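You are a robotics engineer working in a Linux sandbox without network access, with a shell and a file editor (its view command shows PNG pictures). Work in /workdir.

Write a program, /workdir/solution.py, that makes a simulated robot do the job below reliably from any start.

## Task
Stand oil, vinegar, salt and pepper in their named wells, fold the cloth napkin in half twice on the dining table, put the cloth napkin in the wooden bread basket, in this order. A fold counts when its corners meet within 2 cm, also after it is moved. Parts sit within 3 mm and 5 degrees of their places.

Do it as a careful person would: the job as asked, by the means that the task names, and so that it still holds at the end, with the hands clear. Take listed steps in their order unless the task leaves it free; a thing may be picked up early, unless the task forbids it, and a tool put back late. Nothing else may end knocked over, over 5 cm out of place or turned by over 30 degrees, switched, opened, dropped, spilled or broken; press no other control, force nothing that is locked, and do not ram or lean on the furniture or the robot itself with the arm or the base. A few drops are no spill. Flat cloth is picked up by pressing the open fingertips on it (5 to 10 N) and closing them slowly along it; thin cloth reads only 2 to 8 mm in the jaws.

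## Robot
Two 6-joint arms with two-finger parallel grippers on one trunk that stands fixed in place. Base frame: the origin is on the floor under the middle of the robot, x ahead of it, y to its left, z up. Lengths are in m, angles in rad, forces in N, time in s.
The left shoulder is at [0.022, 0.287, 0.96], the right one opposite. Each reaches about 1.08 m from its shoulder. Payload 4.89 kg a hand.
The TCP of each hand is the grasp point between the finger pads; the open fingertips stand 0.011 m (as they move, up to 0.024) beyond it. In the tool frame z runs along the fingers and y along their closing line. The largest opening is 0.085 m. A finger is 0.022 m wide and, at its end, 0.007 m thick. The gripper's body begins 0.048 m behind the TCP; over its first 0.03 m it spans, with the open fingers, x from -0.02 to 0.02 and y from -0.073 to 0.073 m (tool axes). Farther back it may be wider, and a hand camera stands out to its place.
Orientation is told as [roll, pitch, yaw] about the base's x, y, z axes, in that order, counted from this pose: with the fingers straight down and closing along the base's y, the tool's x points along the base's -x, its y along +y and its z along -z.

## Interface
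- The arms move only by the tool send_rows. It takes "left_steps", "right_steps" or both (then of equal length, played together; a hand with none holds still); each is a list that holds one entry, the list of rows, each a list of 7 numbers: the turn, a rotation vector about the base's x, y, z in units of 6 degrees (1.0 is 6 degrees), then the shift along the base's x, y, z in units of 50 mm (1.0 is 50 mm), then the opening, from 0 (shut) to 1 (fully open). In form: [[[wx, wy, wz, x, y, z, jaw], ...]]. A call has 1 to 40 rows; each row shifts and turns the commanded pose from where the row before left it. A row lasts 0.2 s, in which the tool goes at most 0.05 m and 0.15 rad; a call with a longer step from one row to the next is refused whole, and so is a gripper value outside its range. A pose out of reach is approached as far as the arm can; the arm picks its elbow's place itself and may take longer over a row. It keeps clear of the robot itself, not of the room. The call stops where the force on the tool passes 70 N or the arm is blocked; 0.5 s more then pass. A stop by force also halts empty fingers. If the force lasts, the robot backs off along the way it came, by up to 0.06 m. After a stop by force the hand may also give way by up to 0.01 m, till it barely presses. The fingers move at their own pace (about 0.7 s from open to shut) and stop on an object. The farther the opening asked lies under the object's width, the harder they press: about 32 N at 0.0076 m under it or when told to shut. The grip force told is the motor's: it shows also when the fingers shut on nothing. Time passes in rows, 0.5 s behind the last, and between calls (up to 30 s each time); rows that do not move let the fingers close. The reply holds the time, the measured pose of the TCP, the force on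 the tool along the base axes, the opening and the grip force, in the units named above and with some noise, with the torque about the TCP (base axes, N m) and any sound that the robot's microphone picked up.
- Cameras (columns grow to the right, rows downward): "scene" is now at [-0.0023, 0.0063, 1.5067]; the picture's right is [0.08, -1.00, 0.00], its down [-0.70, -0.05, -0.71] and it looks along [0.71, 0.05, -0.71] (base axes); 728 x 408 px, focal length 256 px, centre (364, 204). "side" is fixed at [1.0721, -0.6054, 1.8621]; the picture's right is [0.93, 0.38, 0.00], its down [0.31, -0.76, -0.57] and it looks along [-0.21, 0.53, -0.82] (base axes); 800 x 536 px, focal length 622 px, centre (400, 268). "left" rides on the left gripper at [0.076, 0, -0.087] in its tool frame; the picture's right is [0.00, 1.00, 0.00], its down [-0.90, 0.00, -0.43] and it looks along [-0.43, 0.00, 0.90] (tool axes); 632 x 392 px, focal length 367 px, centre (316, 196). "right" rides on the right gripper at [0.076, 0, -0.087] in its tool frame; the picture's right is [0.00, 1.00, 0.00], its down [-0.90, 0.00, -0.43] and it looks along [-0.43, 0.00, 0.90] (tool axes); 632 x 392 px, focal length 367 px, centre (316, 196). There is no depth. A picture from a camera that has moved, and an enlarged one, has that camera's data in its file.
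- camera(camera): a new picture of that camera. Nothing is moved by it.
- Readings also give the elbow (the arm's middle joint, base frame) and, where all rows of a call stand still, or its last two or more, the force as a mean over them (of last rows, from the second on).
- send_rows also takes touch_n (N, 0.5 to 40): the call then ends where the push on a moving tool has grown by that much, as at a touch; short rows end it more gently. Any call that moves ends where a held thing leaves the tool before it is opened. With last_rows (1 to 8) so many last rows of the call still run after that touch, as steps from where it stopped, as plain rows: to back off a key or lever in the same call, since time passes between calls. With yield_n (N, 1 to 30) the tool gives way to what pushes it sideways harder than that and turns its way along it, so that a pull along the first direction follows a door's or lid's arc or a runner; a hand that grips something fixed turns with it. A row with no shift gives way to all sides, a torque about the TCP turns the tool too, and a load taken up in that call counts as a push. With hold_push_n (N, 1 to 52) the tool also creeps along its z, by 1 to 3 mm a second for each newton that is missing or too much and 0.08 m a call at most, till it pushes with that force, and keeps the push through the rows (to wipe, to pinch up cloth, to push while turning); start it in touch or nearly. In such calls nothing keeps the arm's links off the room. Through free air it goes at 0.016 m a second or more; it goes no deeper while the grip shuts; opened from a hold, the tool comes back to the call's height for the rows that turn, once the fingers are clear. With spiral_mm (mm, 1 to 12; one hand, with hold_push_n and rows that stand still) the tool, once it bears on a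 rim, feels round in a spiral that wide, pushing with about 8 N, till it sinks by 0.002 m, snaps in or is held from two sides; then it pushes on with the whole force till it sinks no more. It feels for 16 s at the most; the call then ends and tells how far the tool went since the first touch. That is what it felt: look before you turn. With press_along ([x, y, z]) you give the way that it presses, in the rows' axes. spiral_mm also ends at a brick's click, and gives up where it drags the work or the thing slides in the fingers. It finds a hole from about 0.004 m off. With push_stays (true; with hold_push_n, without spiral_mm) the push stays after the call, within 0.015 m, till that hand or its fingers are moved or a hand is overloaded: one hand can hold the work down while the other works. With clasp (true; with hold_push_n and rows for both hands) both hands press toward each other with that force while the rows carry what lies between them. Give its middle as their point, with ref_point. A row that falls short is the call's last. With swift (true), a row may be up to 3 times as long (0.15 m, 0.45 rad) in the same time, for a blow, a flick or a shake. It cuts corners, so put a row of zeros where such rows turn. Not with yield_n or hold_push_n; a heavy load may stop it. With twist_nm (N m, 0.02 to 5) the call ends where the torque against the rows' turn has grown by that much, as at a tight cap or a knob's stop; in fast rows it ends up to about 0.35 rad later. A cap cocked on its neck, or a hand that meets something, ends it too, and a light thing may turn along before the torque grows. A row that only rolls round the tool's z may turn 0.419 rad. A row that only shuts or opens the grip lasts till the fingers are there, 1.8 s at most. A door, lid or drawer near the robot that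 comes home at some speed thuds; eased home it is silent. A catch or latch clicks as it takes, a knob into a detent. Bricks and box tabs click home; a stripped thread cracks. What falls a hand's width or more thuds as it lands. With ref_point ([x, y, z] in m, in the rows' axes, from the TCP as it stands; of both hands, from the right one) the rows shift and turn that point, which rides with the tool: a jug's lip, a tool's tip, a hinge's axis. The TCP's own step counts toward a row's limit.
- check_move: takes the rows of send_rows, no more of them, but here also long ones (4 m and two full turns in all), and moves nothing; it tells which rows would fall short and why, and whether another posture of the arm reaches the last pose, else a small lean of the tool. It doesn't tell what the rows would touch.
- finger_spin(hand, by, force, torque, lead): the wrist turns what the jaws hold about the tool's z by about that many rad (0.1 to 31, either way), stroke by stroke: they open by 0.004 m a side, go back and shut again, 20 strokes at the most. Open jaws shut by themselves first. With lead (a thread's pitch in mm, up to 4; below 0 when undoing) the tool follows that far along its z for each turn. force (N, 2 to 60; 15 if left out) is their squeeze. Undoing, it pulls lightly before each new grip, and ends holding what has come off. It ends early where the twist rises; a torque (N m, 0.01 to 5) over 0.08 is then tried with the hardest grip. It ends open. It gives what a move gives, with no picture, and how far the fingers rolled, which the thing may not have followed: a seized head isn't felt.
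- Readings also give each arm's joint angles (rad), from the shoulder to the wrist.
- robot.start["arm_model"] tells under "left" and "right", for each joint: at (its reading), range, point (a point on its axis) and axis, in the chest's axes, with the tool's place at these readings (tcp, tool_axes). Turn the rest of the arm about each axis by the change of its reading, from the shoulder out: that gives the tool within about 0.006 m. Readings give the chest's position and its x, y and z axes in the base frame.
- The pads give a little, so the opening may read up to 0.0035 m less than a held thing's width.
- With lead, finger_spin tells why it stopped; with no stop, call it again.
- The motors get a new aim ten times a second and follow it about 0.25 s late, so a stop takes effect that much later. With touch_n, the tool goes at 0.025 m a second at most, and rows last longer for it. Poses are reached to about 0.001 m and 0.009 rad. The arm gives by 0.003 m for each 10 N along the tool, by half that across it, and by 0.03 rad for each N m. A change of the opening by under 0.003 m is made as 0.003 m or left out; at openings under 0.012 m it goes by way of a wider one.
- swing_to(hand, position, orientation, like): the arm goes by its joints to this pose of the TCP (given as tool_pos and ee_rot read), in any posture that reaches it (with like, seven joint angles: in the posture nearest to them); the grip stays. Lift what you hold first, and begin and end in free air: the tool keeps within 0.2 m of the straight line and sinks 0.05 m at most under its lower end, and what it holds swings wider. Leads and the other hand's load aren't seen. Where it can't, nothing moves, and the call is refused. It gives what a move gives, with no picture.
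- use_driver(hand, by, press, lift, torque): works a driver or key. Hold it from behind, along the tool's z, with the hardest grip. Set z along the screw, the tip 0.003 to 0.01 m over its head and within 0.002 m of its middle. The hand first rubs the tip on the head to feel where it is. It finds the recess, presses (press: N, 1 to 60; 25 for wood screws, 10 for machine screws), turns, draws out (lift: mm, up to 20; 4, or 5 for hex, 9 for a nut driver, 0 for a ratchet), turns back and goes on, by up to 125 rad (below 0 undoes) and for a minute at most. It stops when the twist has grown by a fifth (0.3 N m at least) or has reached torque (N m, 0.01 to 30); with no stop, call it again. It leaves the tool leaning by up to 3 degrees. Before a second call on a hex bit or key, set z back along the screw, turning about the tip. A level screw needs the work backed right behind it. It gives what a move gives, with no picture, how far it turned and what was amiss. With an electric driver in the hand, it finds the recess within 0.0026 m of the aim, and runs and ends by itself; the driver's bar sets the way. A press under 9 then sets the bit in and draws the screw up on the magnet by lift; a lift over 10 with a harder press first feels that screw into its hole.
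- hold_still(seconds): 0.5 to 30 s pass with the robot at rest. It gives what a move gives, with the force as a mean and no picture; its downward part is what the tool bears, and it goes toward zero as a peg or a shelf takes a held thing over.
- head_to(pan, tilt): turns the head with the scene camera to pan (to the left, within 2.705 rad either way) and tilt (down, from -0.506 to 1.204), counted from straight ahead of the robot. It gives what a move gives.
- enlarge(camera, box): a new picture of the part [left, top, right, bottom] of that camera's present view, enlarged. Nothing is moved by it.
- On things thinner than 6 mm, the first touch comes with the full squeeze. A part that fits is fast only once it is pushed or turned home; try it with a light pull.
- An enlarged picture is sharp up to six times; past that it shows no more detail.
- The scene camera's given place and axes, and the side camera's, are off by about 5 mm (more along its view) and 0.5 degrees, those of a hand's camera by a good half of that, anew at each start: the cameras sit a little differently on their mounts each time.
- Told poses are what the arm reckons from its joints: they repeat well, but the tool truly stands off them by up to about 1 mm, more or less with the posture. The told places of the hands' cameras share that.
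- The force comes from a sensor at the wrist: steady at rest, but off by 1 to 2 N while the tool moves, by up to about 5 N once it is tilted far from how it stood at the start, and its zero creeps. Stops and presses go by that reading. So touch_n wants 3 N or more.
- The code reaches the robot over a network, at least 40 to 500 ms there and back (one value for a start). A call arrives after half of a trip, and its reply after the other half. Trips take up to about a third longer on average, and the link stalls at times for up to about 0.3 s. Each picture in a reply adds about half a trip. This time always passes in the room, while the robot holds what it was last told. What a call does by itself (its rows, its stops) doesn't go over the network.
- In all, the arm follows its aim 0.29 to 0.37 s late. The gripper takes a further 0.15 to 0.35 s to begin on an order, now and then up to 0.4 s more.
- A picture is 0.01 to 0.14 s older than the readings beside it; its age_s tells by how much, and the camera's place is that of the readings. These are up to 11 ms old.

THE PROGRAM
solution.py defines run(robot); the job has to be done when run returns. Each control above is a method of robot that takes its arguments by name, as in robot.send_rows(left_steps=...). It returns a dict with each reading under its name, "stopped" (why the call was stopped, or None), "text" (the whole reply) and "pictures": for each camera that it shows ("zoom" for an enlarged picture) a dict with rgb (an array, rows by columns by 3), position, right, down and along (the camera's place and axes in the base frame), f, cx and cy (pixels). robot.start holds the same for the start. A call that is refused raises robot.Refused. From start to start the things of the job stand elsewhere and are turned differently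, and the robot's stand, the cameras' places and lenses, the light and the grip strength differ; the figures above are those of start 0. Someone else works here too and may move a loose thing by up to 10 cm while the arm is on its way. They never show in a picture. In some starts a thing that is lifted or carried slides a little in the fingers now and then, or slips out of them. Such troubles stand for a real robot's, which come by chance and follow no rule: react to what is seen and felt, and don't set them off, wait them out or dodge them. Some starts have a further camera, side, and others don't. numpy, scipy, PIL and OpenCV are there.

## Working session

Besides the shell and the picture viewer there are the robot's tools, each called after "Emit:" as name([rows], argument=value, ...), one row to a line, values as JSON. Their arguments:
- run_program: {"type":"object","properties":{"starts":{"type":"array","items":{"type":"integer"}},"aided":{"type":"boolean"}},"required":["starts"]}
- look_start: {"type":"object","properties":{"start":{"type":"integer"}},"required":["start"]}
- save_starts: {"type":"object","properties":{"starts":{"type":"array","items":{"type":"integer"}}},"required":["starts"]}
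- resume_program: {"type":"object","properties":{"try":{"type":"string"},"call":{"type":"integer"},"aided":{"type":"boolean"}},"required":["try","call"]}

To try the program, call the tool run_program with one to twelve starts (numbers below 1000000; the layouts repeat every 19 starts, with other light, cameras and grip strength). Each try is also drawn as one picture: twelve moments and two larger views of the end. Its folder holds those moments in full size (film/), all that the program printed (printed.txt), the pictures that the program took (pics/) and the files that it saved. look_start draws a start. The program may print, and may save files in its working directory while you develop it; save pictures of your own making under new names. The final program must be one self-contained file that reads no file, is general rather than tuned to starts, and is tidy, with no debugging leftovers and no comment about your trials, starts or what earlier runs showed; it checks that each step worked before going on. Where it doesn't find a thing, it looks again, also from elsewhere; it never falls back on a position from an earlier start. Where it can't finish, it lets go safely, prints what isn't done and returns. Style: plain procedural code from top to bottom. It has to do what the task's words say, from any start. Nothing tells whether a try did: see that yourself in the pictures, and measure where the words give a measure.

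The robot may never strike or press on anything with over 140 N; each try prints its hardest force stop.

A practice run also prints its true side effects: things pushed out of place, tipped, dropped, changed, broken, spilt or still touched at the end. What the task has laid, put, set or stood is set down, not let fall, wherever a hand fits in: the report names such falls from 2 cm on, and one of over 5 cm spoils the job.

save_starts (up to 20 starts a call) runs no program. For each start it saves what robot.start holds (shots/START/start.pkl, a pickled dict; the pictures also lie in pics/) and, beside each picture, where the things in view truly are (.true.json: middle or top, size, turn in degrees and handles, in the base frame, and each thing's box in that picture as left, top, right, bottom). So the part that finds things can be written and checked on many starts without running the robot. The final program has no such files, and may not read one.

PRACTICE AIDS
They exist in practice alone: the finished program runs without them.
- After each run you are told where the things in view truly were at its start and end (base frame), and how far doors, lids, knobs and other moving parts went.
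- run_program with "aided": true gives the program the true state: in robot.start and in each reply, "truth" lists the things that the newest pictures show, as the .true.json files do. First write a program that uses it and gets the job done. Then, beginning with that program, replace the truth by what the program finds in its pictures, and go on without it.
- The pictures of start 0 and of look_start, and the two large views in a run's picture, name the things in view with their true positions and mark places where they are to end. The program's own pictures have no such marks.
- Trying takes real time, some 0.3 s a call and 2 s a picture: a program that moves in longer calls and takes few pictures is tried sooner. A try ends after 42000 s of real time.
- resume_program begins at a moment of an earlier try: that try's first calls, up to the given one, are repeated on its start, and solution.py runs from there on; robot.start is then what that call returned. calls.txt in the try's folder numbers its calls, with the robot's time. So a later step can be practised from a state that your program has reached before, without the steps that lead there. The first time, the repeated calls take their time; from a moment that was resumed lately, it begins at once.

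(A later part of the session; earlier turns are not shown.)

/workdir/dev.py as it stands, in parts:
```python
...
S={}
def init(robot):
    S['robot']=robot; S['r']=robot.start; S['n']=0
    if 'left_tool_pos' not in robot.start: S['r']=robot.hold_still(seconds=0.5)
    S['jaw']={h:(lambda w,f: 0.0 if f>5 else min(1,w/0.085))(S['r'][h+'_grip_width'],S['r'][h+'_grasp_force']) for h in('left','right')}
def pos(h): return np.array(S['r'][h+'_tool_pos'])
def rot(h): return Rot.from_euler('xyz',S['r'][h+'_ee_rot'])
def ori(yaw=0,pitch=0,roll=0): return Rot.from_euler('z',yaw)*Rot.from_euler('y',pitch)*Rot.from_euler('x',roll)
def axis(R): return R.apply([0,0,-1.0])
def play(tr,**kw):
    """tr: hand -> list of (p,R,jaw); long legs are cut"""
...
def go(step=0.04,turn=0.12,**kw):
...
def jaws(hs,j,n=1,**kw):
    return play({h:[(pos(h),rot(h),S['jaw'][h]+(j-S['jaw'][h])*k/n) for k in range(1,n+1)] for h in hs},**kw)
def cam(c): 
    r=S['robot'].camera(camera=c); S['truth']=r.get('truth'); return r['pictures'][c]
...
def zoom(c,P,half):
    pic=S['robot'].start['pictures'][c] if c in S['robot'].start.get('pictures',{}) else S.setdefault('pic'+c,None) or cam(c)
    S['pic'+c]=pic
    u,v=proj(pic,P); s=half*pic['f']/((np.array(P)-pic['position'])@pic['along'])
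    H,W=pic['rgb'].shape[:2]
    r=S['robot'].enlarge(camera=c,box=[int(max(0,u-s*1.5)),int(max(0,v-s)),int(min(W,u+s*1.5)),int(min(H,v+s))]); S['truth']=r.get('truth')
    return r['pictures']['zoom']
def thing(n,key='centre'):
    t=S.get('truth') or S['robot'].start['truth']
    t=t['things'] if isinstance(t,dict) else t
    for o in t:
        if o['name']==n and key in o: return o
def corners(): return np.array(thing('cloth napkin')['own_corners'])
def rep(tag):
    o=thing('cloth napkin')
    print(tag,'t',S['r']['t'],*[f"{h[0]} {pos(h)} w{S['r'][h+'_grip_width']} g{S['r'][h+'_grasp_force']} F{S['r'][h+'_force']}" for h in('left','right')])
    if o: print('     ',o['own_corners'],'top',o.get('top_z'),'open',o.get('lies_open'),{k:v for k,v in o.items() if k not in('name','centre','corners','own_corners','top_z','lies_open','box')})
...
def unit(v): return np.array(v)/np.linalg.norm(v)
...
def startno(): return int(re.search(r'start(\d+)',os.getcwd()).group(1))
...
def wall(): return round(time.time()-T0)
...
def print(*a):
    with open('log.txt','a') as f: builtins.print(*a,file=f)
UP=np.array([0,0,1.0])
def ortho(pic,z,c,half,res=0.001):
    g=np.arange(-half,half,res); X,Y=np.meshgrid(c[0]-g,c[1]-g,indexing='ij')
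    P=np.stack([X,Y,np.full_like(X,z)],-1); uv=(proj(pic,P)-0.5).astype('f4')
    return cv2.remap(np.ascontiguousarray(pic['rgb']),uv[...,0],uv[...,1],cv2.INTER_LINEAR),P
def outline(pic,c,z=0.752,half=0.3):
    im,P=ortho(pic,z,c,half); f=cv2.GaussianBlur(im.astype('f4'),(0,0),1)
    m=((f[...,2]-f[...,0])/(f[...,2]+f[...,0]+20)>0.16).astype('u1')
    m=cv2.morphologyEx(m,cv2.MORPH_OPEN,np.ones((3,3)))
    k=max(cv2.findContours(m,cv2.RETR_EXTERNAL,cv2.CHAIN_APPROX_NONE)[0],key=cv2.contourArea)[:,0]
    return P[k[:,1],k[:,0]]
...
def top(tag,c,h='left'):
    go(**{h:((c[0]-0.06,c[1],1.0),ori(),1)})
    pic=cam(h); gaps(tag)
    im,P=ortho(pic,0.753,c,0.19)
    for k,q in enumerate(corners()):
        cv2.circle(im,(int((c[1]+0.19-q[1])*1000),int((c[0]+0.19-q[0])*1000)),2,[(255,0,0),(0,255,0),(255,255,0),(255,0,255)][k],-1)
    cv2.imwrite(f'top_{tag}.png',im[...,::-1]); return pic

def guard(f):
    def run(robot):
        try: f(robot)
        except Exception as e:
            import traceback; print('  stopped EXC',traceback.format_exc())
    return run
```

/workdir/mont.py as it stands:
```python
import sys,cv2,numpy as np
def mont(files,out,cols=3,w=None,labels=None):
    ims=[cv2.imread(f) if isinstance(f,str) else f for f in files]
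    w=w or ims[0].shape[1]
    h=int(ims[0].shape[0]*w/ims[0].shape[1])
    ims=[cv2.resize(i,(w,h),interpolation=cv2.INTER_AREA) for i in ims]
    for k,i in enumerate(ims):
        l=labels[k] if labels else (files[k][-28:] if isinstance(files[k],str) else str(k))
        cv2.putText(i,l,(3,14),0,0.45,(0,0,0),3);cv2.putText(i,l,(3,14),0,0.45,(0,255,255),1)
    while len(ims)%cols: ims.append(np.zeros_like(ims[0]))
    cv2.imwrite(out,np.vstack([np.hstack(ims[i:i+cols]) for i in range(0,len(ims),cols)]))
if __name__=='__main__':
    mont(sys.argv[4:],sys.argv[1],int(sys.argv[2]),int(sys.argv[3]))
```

View /workdir/my/a.png

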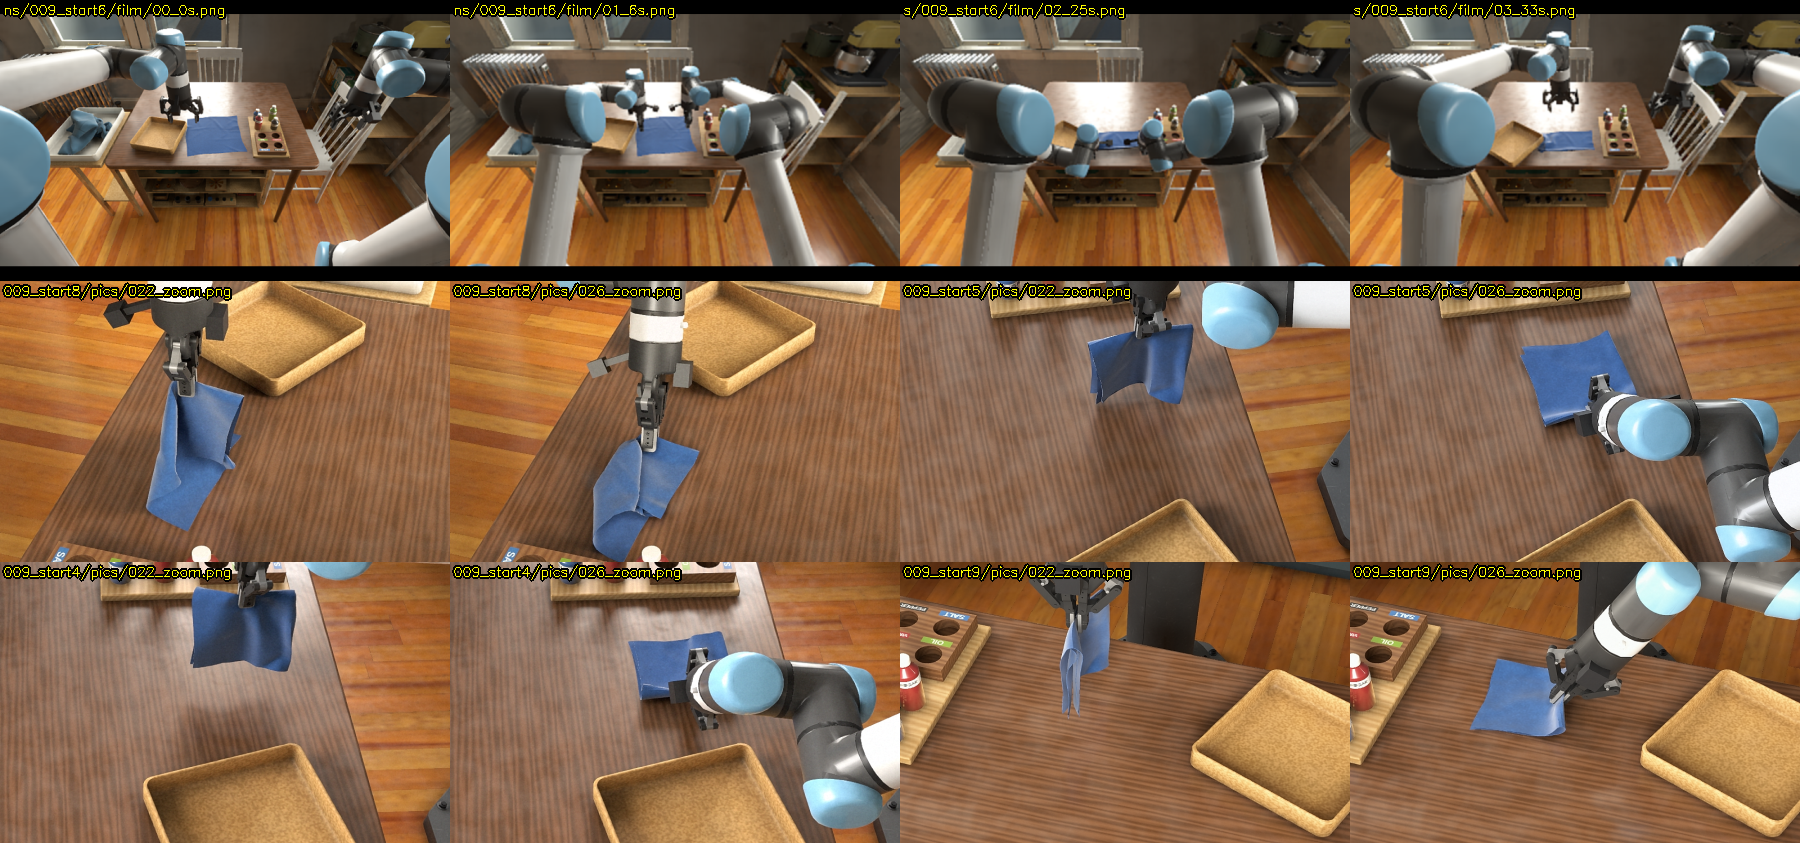

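```bash
cd /workdir; python3 - <<'E'
import json,glob,numpy as np,pickle,cv2
import dev
NL=np.array([.651,.177]);FL=np.array([.952,.217]);e=(FL-NL)/np.linalg.norm(FL-NL);n=np.array([-e[1],e[0]])
for s in range(20):
    b=None
    for f in glob.glob(f'shots/{s}/pics/*.true.json'):
        t=json.load(open(f)); t=t['things'] if isinstance(t,dict) else t
        for o in t:
            if o['name']=='wooden bread basket' and 'yaw' in o: b=o
    c=np.array(b.get('centre',b.get('top')))[:2]; a=np.radians(b['yaw']); R=np.array([[np.cos(a),-np.sin(a)],[np.sin(a),np.cos(a)]])
    P=c+np.array([[1,1],[1,-1],[-1,1],[-1,-1]])*0.115@R.T; d=(P-NL)@n; i=d.argmin()
    st=pickle.load(open(f'shots/{s}/start.pkl','rb'))
    print(s,c,b['yaw'],'gap mm',round(d[i]*1000),'at x',round(P[i,0],3),'side' in st['pictures'])
ims=[]
for s in (6,4,14):
    st=pickle.load(open(f'shots/{s}/start.pkl','rb'))
    for k in st['pictures']:
        if k in('side','left'): ims.append(dev.ortho(st['pictures'][k],0.752,(0.8,0.22),0.15,0.001)[0])
cv2.imwrite('my/a.png',np.hstack(ims)[...,::-1])
E
```

```text
0 [0.824 0.378] -54.0 gap mm 21 at x 0.799 True
1 [0.828 0.387] -104.0 gap mm 36 at x 0.912 True
2 [0.8   0.367] -72.0 gap mm 35 at x 0.726 True
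3 [0.808 0.389] -73.0 gap mm 57 at x 0.732 True
4 [0.771 0.339] -75.0 gap mm 16 at x 0.69 True
5 [0.789 0.403] -66.0 gap mm 63 at x 0.731 True
6 [0.793 0.338] -101.0 gap mm -5 at x 0.884 True
7 [0.778 0.388] -64.0 gap mm 47 at x 0.725 True
8 [0.781 0.388] -119.0 gap mm 31 at x 0.826 True
9 [0.773 0.377] -112.0 gap mm 25 at x 0.837 True
10 [0.746 0.381] -83.0 gap mm 74 at x 0.874 True
11 [0.82  0.366] -85.0 gap mm 45 at x 0.945 True
12 [0.751 0.364] -91.0 gap mm 41 at x 0.864 True
13 [0.745 0.385] -87.0 gap mm 70 at x 0.866 True
14 [0.768 0.347] -93.0 gap mm 19 at x 0.877 True
15 [0.797 0.402] -113.0 gap mm 46 at x 0.858 True
16 [0.787 0.354] -113.0 gap mm 0 at x 0.848 True
17 [0.799 0.374] -114.0 gap mm 18 at x 0.857 True
18 [0.755 0.343] -97.0 gap mm 11 at x 0.855 True
19 [0.824 0.378] -54.0 gap mm 21 at x 0.799 True
```

View /workdir/my/a.png

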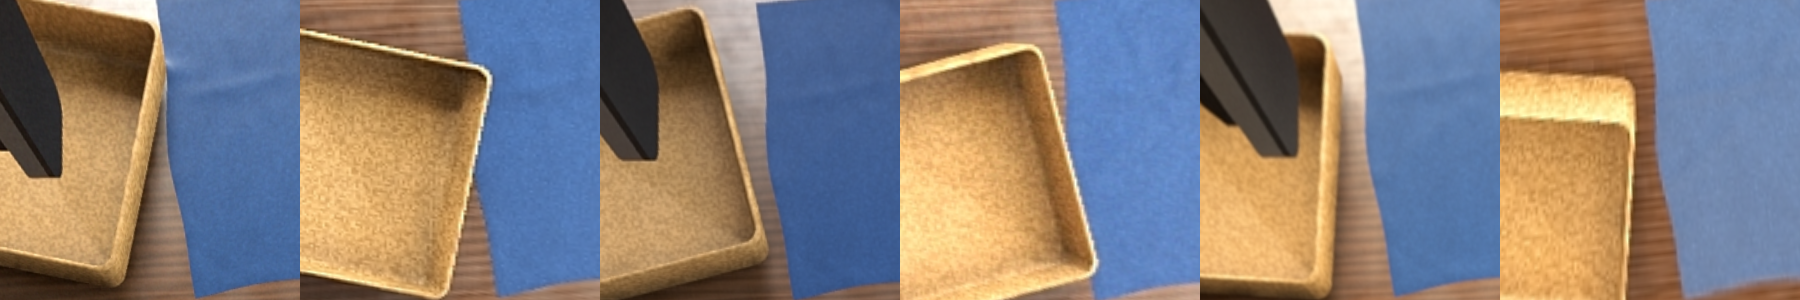

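```bash
cd /workdir; python3 - <<'E'
import cv2,glob,numpy as np
ims=[]
for s in (0,7,14,11,8,10,13,17):
    f=sorted(glob.glob(f'runs/008_start{s}/pics/02*_left.png'))[0]
    im=cv2.imread(f); H,W=im.shape[:2]
    im=cv2.resize(im[H-230:H,W//2-150:W//2+150],None,fx=1.5,fy=1.5,interpolation=cv2.INTER_CUBIC)
    im=np.clip(im*1.5,0,255).astype('u1')
    cv2.putText(im,str(s),(5,25),0,1,(0,255,255),2); ims.append(im)
cv2.imwrite('my/a.png',np.vstack([np.hstack(ims[:4]),np.hstack(ims[4:])]))
E
```

```text
(no output)
```

View /workdir/my/a.png

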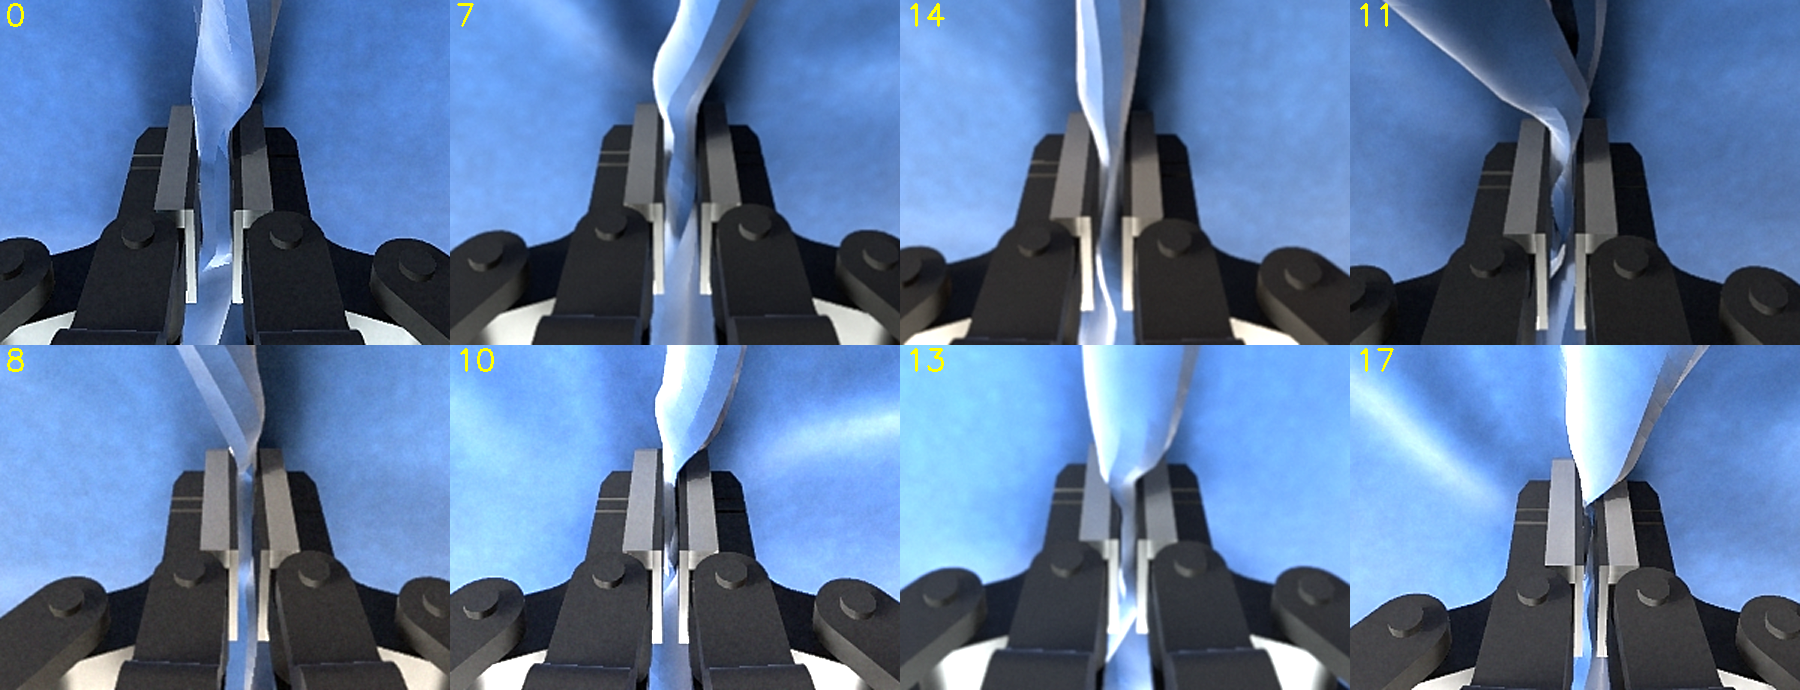

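```bash
cd /workdir
ls runs/002_start0/pics | grep png | tr '\n' ' '; python3 mont.py my/a.png 3 632 runs/002_start0/pics/014_right.png runs/002_start0/pics/018_right.png runs/002_start0/pics/020_right.png; python3 -c "
import json
t=json.load(open('shots/0/pics/'+sorted(__import__('os').listdir('shots/0/pics'))[-1])) if 0 else None
import glob
f=glob.glob('shots/0/pics/*side.true.json')[0]
t=json.load(open(f)); t=t['things'] if isinstance(t,dict) else t
for o in t:
    if 'cruet' in o['name'] or 'salt' in o['name']: print(o)
"
```

```text
000_left.png 000_right.png 000_scene.png 000_side.png 014_right.png 018_right.png 020_right.png 021_zoom.png 025_left.png 027_left.png 028_scene.png 029_zoom.png {'name': 'oil cruet', 'centre': [0.925, -0.285, 0.816], 'size': [0.04, 0.04, 0.1], 'yaw': 0.0, 'tilt': 0, 'foot_top_z': [0.766, 0.866], 'box': [383, 436, 407, 472]}
{'name': 'vinegar cruet', 'centre': [0.85, -0.195, 0.816], 'size': [0.04, 0.04, 0.1], 'yaw': 0.0, 'tilt': 0, 'foot_top_z': [0.766, 0.866], 'box': [364, 374, 387, 412]}
{'name': 'salt cellar', 'centre': [0.925, -0.195, 0.803], 'size': [0.04, 0.04, 0.075], 'yaw': 0.0, 'tilt': 0, 'foot_top_z': [0.766, 0.841], 'box': [403, 395, 425, 426]}
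{'name': 'cruet stand', 'centre': [0.72, -0.24, 0.779], 'size': [0.14, 0.144, 0.026], 'yaw': -90.0, 'tilt': 0, 'foot_top_z': [0.766, 0.792], 'box': [249, 348, 354, 446]}
```

View /workdir/my/a.png

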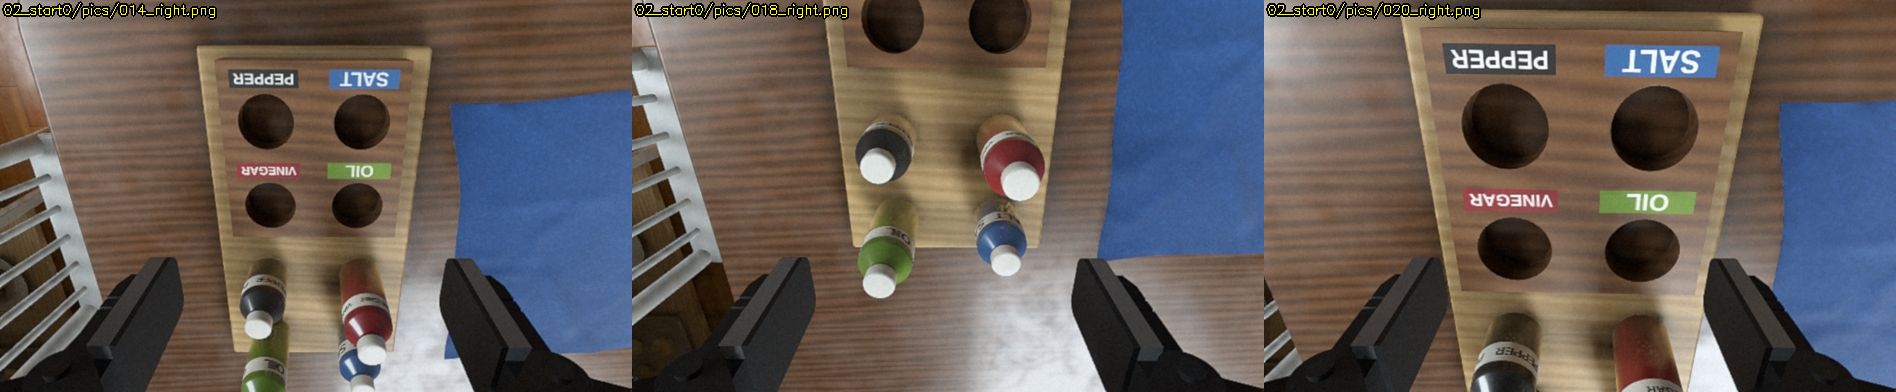

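```bash
cd /workdir; cat > ld.py <<'E'
import json,cv2,numpy as np
def load(f):
    j=json.load(open(f[:-4]+'.json')); p={k:(np.array(v) if isinstance(v,list) else v) for k,v in j.items()}
    p['rgb']=cv2.imread(f)[...,::-1].copy(); return p
E
cat runs/002_start0/pics/020_right.json; python3 - <<'E'
import sys; sys.path.insert(0,'/workdir')
from ld import *; import dev
ims=[]
for f in ('014','020'):
    p=load(f'runs/002_start0/pics/{f}_right.png')
    im,P=dev.ortho(p,0.792,(0.72,-0.24),0.1,0.0004)
    for x in (-.033,.033):
        for y in (-.036,.036): pass
    for k in range(0,500,25):
        im[k,:6]=255; im[:6,k]=255
    im[250,:]=im[250,:]//2+100; im[:,250]=im[:,250]//2+100
    ims.append(im)
z=cv2.imread('runs/009_start9/pics/022_zoom.png')[...,::-1]
z2=cv2.imread('runs/002_start0/pics/021_zoom.png')[...,::-1]
ims.append(cv2.resize(z2,(int(z2.shape[1]*500/z2.shape[0]),500)))
cv2.imwrite('my/a.png',np.hstack(ims)[...,::-1])
E
```

```text
{"position": [0.6436, -0.2394, 0.9684], "right": [-0.0045, 1.0, -0.0049], "down": [0.9022, 0.0063, 0.4312], "along": [0.4312, -0.0025, -0.9023], "f": 367.0, "cx": 316.0, "cy": 196.0, "age_s": 0.039}
```

View /workdir/my/a.png

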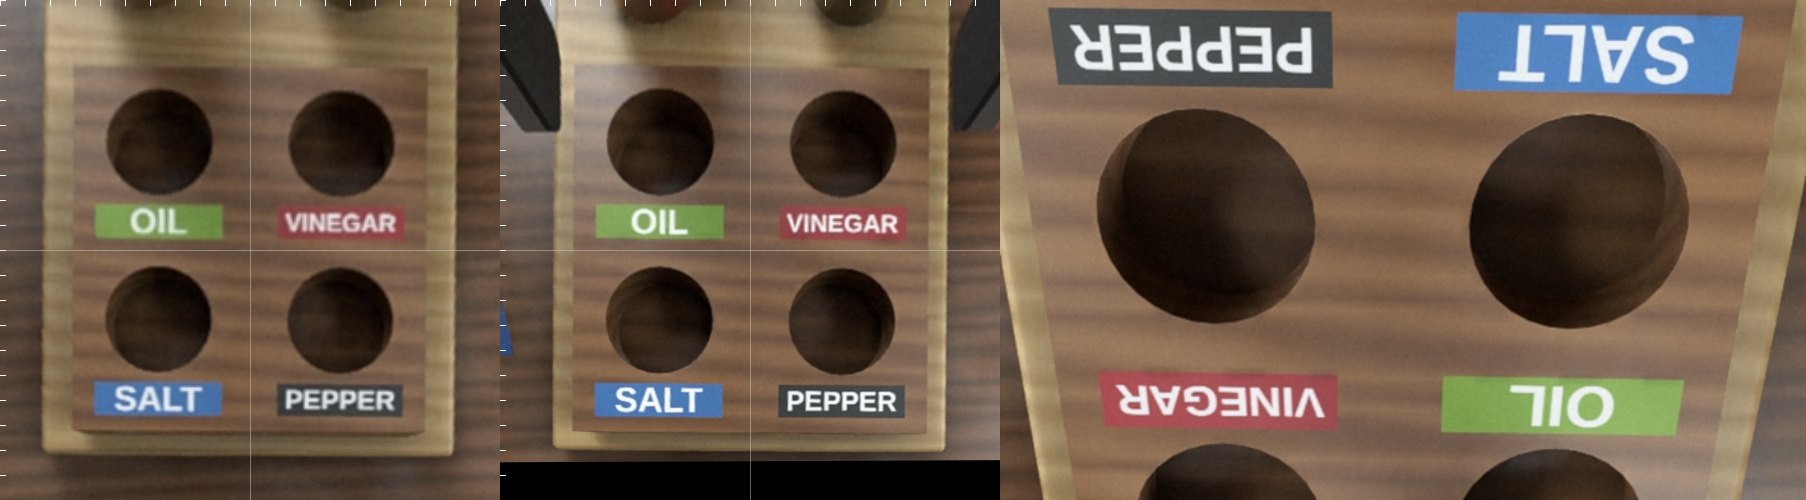

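```bash
cd /workdir
cat >> dev.py <<'E'
def lay(R,d,end,prof,z=0.75):
    """prof: (back, height, tilt)"""
    ax=np.cross(UP,d); prof=np.array(prof)
    def at(h,b,hh,t):
        Q=Rot.from_rotvec(ax*t)*R[h]
        return (np.array([*end[h][:2],z])-d*b+UP*hh-axis(Q)*0.0245,Q,0)
    go(step=0.02,turn=0.08,**{h:at(h,*prof[0]) for h in R})
    bs=np.arange(0,prof[0,0],0.012)[::-1]
    play({h:[at(h,*prof[0])]+[at(h,b,np.interp(b,prof[::-1,0],prof[::-1,1]),np.interp(b,prof[::-1,0],prof[::-1,2])) for b in bs] for h in R})
def release(hs,d,sweep):
    s=abs(axis(rot(hs[0]))@d)
    play({h:[(pos(h)+d*0.003*k+UP*0.004*k*s,rot(h),0.1*k) for k in range(1,4)]+[(pos(h)+d*(0.009+sweep*k/3)+UP*(0.012*s+0.002*k),rot(h),0.3) for k in range(1,4)] for h in hs})
    go(step=0.03,**{h:(pos(h)+UP*0.09,rot(h),None) for h in hs})
def pinch3(tg,w,mode,push=7,z=0.75):
    tp={h:np.array([xy[0],xy[1],z])-axis(R)*0.024 for h,(xy,R) in tg.items()}
    j=w/0.085; je=0.013/0.085 if mode=='A' else 0
    go(**{h:(tp[h]+[0,0,0.05],tg[h][1],j) for h in tg})
    go(step=0.02,**{h:(tp[h]+[0,0,0.004],tg[h][1],j) for h in tg})
    play({h:[(pos(h),rot(h),j)]*5+[(pos(h),rot(h),j+(je-j)*k/4) for k in range(1,5)] for h in tg},hold_push_n=push)
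    a={h:(S['r'][h+'_grip_width'],S['r'][h+'_grasp_force'],pos(h)[2]) for h in tg}
    if mode=='A':
        play({h:[(pos(h)+UP*0.003,rot(h),je)]*2+[(pos(h)+UP*0.003,rot(h),0)]*2 for h in tg})
    elif mode=='B':
        play({h:[(pos(h)+UP*0.003,rot(h),0)]*2+[(pos(h)+UP*0.003,rot(h),0.013/0.085)]*2+[(pos(h)+UP*0.003,rot(h),0)]*2 for h in tg})
    for h in tg: print('  shut',h,S['r']['t'],wall(),a[h],pos(h),S['r'][h+'_force'],S['r'][h+'_grip_width'],S['r'][h+'_grasp_force'])
E
cat > solution.py <<'E'
import sys; sys.path.insert(0,'/workdir')
from dev import *
# offset mm, basket mode, close mode, w2, w3
PAR={6:(0,'-','A',60,40),25:(1.5,'drag','A',65,40),44:(2.5,'push','A',55,45),16:(0,'-','B',60,40),20:(3.5,'-','A',60,45),21:(1,'-','B',65,45),
     22:(0,'-','A',65,45),23:(0,'-','A',60,36),24:(2,'-','B',55,36),26:(0,'-','A',65,36)}
B={'oil cruet':(.764,-.204),'vinegar cruet':(.764,-.276),'salt cellar':(.692,-.204),'pepper pot':(.692,-.276)}
def st(tag,h='right'):
    r=S['r']; print(' ',tag,r['t'],pos(h),r[h+'_ee_rot'],r[h+'_force'],r[h+'_grip_width'],r[h+'_grasp_force'],r['stopped'],r.get('sound',''))
def bottles(off):
    h='right'
    go(right=((0.72,-0.25,1.1),ori(),1),left=((0.72,0.2,1.12),ori(),1)); cam('right'); cam('left')
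    for p,yaw in [((0.74,-0.24,0.96),0),((0.73,-0.24,0.93),1.3),((0.73,-0.24,0.93),-1.3),((0.87,-0.24,1.0),0),((0.87,-0.24,0.97),0.8)]:
        go(right=(p,ori(yaw),1)); cam(h); st('view')
    for n,(wx,wy) in B.items():
        cam(h); o=thing(n) or [t for t in S['robot'].start['truth'] if t['name']==n][0]
        c=np.array(o['centre']); H=o['size'][2]; gz=max(H-0.04,0.052); R=ori(np.pi/4)
        go(right=((c[0],c[1],0.91),R,0.75)); cam(h); o=thing(n); print(n,c,o['centre'],o['tilt']); c=np.array(o['centre'])
        go(right=((c[0],c[1],0.90),R,0.7)); go(step=0.025,right=((c[0],c[1],0.766+gz),R,0.7))
        jaws([h],0); st('grip'); cam(h)
        go(step=0.03,right=((c[0],c[1],0.876+gz),R,0)); st('up')
        go(step=0.03,right=((wx+off*0.8,wy+off*0.6,0.876+gz),R,0))
        go(step=0.03,right=((wx+off*0.8,wy+off*0.6,0.797+gz),R,0)); st('over'); cam(h); print('  ',thing(n))
        if S['r']['right_grip_width']<0.03: jaws([h],0.7); go(right=(pos(h)+UP*0.1,R,1)); cam(h); continue
        go(step=0.005,touch_n=4,right=((wx+off*0.8,wy+off*0.6,0.763+gz),R,0)); st('down')
        if pos(h)[2]>0.772+gz:
            play({h:[(pos(h),rot(h),0)]*5},hold_push_n=8,spiral_mm=5); st('spiral'); print(S['r']['text'][-500:])
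            if pos(h)[2]>0.769+gz: go(step=0.005,touch_n=4,right=((*pos(h)[:2],0.763+gz),R,0)); st('down')
        jaws([h],0.62); go(step=0.03,right=((*pos(h)[:2],0.93),R,None)); cam(h); print('  ',thing(n),thing('cruet stand'))
    go(right=((0.74,-0.24,1.0),ori(),1)); cam(h)
@guard
def run(robot):
    init(robot); V=startno(); print(PAR[V]); off,bm,mode,w2,w3=PAR[V]; w2/=1000; w3/=1000
    try: bottles(off/1000)
    except Exception as e:
        import traceback; print('  stopped EXC',traceback.format_exc())
    w1=0.038; ins=0.03; tilt=0.5; tilt3=0.25
    go(right=((0.7,-0.3,1.05),ori(-0.8),1),left=((0.74,0.06,1.08),ori(),1)); cam('left'); c=corners()
    go(left=((0.76,0.37,1.05),ori(),1)); cam('left'); bk=thing('wooden bread basket','yaw')
    NR,FR,FL,NL=c
    u=unit(FR+FL-NR-NL); v=np.array([-u[1],u[0],0]); yaw=np.arctan2(u[1],u[0])
    Z=lambda: zoom('side' if 'side' in robot.start['pictures'] else 'scene',(0.78,0.12,0.79),0.22)
    Bc=np.array(bk.get('centre',bk.get('top'))); Bc[2]=0.754; by=(np.radians(bk['yaw'])+np.pi/4)%(np.pi/2)-np.pi/4
    d=np.array([-np.sin(by),np.cos(by),0]); Rb=ori(by)
    if bm=='push':
        go(left=(Bc+d*0.08+UP*0.1,Rb,0)); go(left=(Bc+d*0.08+UP*0.04,Rb,0)); go(step=0.01,left=(Bc+d*0.125+UP*0.04,Rb,0)); st('push','left')
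        go(left=(Bc+d*0.1+UP*0.2,Rb,1)); cam('left'); bk=thing('wooden bread basket','yaw'); print(bk); Bc[:2]=bk.get('centre',bk.get('top'))[:2]
        go(left=((0.74,0.06,1.08),ori(),1)); cam('left'); NR,FR,FL,NL=corners(); rep('pushed')
    R={'right':ori(yaw-np.pi/2),'left':ori(yaw+np.pi/2)}; H=list(R)
    g={'right':(NR+FR)/2+v*ins,'left':(NL+FL)/2-v*ins}
    go(**{h:([g[h][0]-0.03,g[h][1],0.97],R[h],w1/0.085) for h in g})
    if bm=='drag':
        go(**{h:(g[h]+UP*0.03,R[h],None) for h in g})
        play({h:[(pos(h),R[h],w1/0.085)]*5+[(pos(h)-v*0.004*k,R[h],w1/0.085) for k in range(1,5)] for h in g},hold_push_n=7)
        Z(); rep('dragged'); print(thing('wooden bread basket','yaw')); g={h:g[h]-v*0.016 for h in g}
    pinch3({h:(g[h],R[h]) for h in g},w1,mode if V%2 else '-')
    if V%19 in(6,16): Z(); rep('pinched'); print(thing('wooden bread basket','yaw'))
    l=0.15-w1/2
    go(step=0.02,**{h:(pos(h)+UP*(l+0.02),R[h],0) for h in H})
    if V%19 in(6,16): Z(); rep('hang1'); print(thing('wooden bread basket','yaw'))
    lay(R,-u,{h:g[h]-u*0.12 for h in H},[(0.18,l+0.022,0.3),(0.0,0.01,0.55)])
    release(H,-u,0.025)
    go(right=((0.6,-0.1,1.0),R['right'],1),left=((0.7,0.2,1.0),R['left'],1))
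    go(right=((0.6,-0.35,1.05),ori(),1),left=((0.7,0.05,1.0),ori(),1))
    mid=np.array([0.77,0.045,0.75]); pic=top('1',mid); rep('fold1')
    def box(pic):
        P=outline(pic,mid); s=P@u; t=P@v
        sm=(s.max()+s.min())/2; tm=(t.max()+t.min())/2
        a=abs(s-sm)<0.04; b=abs(t-tm)<0.04
        return np.median(s[b&(s<sm)]),np.median(s[b&(s>sm)]),np.median(t[a&(t<tm)]),np.median(t[a&(t>tm)])
    c=corners(); v=unit((c[2]+c[3]-c[0]-c[1])*[1,1,0]); u=np.array([v[1],-v[0],0]); yaw=np.arctan2(u[1],u[0])
    s0,s1,t0,t1=box(pic); print('box',s0,s1,t0,t1)
    tm=c.mean(0)@v; print('tm',tm,(t0+t1)/2)
    G=u*(s0+s1)/2+v*tm; Rl=ori(yaw)
    pinch3({'left':(G,Rl)},w2,mode); l=0.155-w2/2
    go(step=0.02,left=(pos('left')+UP*(l+0.04),Rl,0)); Z(); rep('hang2')
    lay({'left':Rl},v,{'left':G+v*0.04},[(0.18,l+0.03,0.15),(0.125,l-0.015,0.25),(0,0.008+0.008*np.sin(tilt),tilt)]); Z(); rep('end2')
    release(['left'],v,0.035)
    pic=top('2',mid); rep('fold2')
    s0,s1,t0,t1=box(pic); print('box',s0,s1,t0,t1)
    pinch3({'left':(u*(s0+s1)/2+v*(t1-w3/2+0.004),Rl)},w3,mode)
    go(step=0.025,left=(pos('left')+UP*0.175,Rl,0)); Z(); rep('lifted')
    lay({'left':Rb},d,{'left':Bc+d*0.04},[(0.205,0.17,0),(0.195,0.13,0),(0.07,0.058,0),(0.035,0.03,tilt3/2),(0,0.012,tilt3)],z=0.754)
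    Z(); rep('laid')
    release(['left'],d,0.012)
    top('3',Bc); rep('final'); print('wall',wall())
E
python3 -c "
import pickle; s=pickle.load(open('/workdir/shots/0/start.pkl','rb')); print([k for k in s])"; grep -n "truth" dev.py
```

```text
['stopped', 'text', 't', 'left_tool_pos', 'left_ee_rot', 'left_force', 'left_moment', 'left_grip_width', 'left_grasp_force', 'left_joint angles', 'left_elbow', 'right_tool_pos', 'right_ee_rot', 'right_force', 'right_moment', 'right_grip_width', 'right_grasp_force', 'right_joint angles', 'right_elbow', 'chest position', 'chest axes', 'head pan, tilt', 'pictures', 'arm_model']
44:    r=S['robot'].camera(camera=c); S['truth']=r.get('truth'); return r['pictures'][c]
53:    r=S['robot'].enlarge(camera=c,box=[int(max(0,u-s*1.5)),int(max(0,v-s)),int(min(W,u+s*1.5)),int(min(H,v+s))]); S['truth']=r.get('truth')
56:    t=S.get('truth') or S['robot'].start['truth']
```

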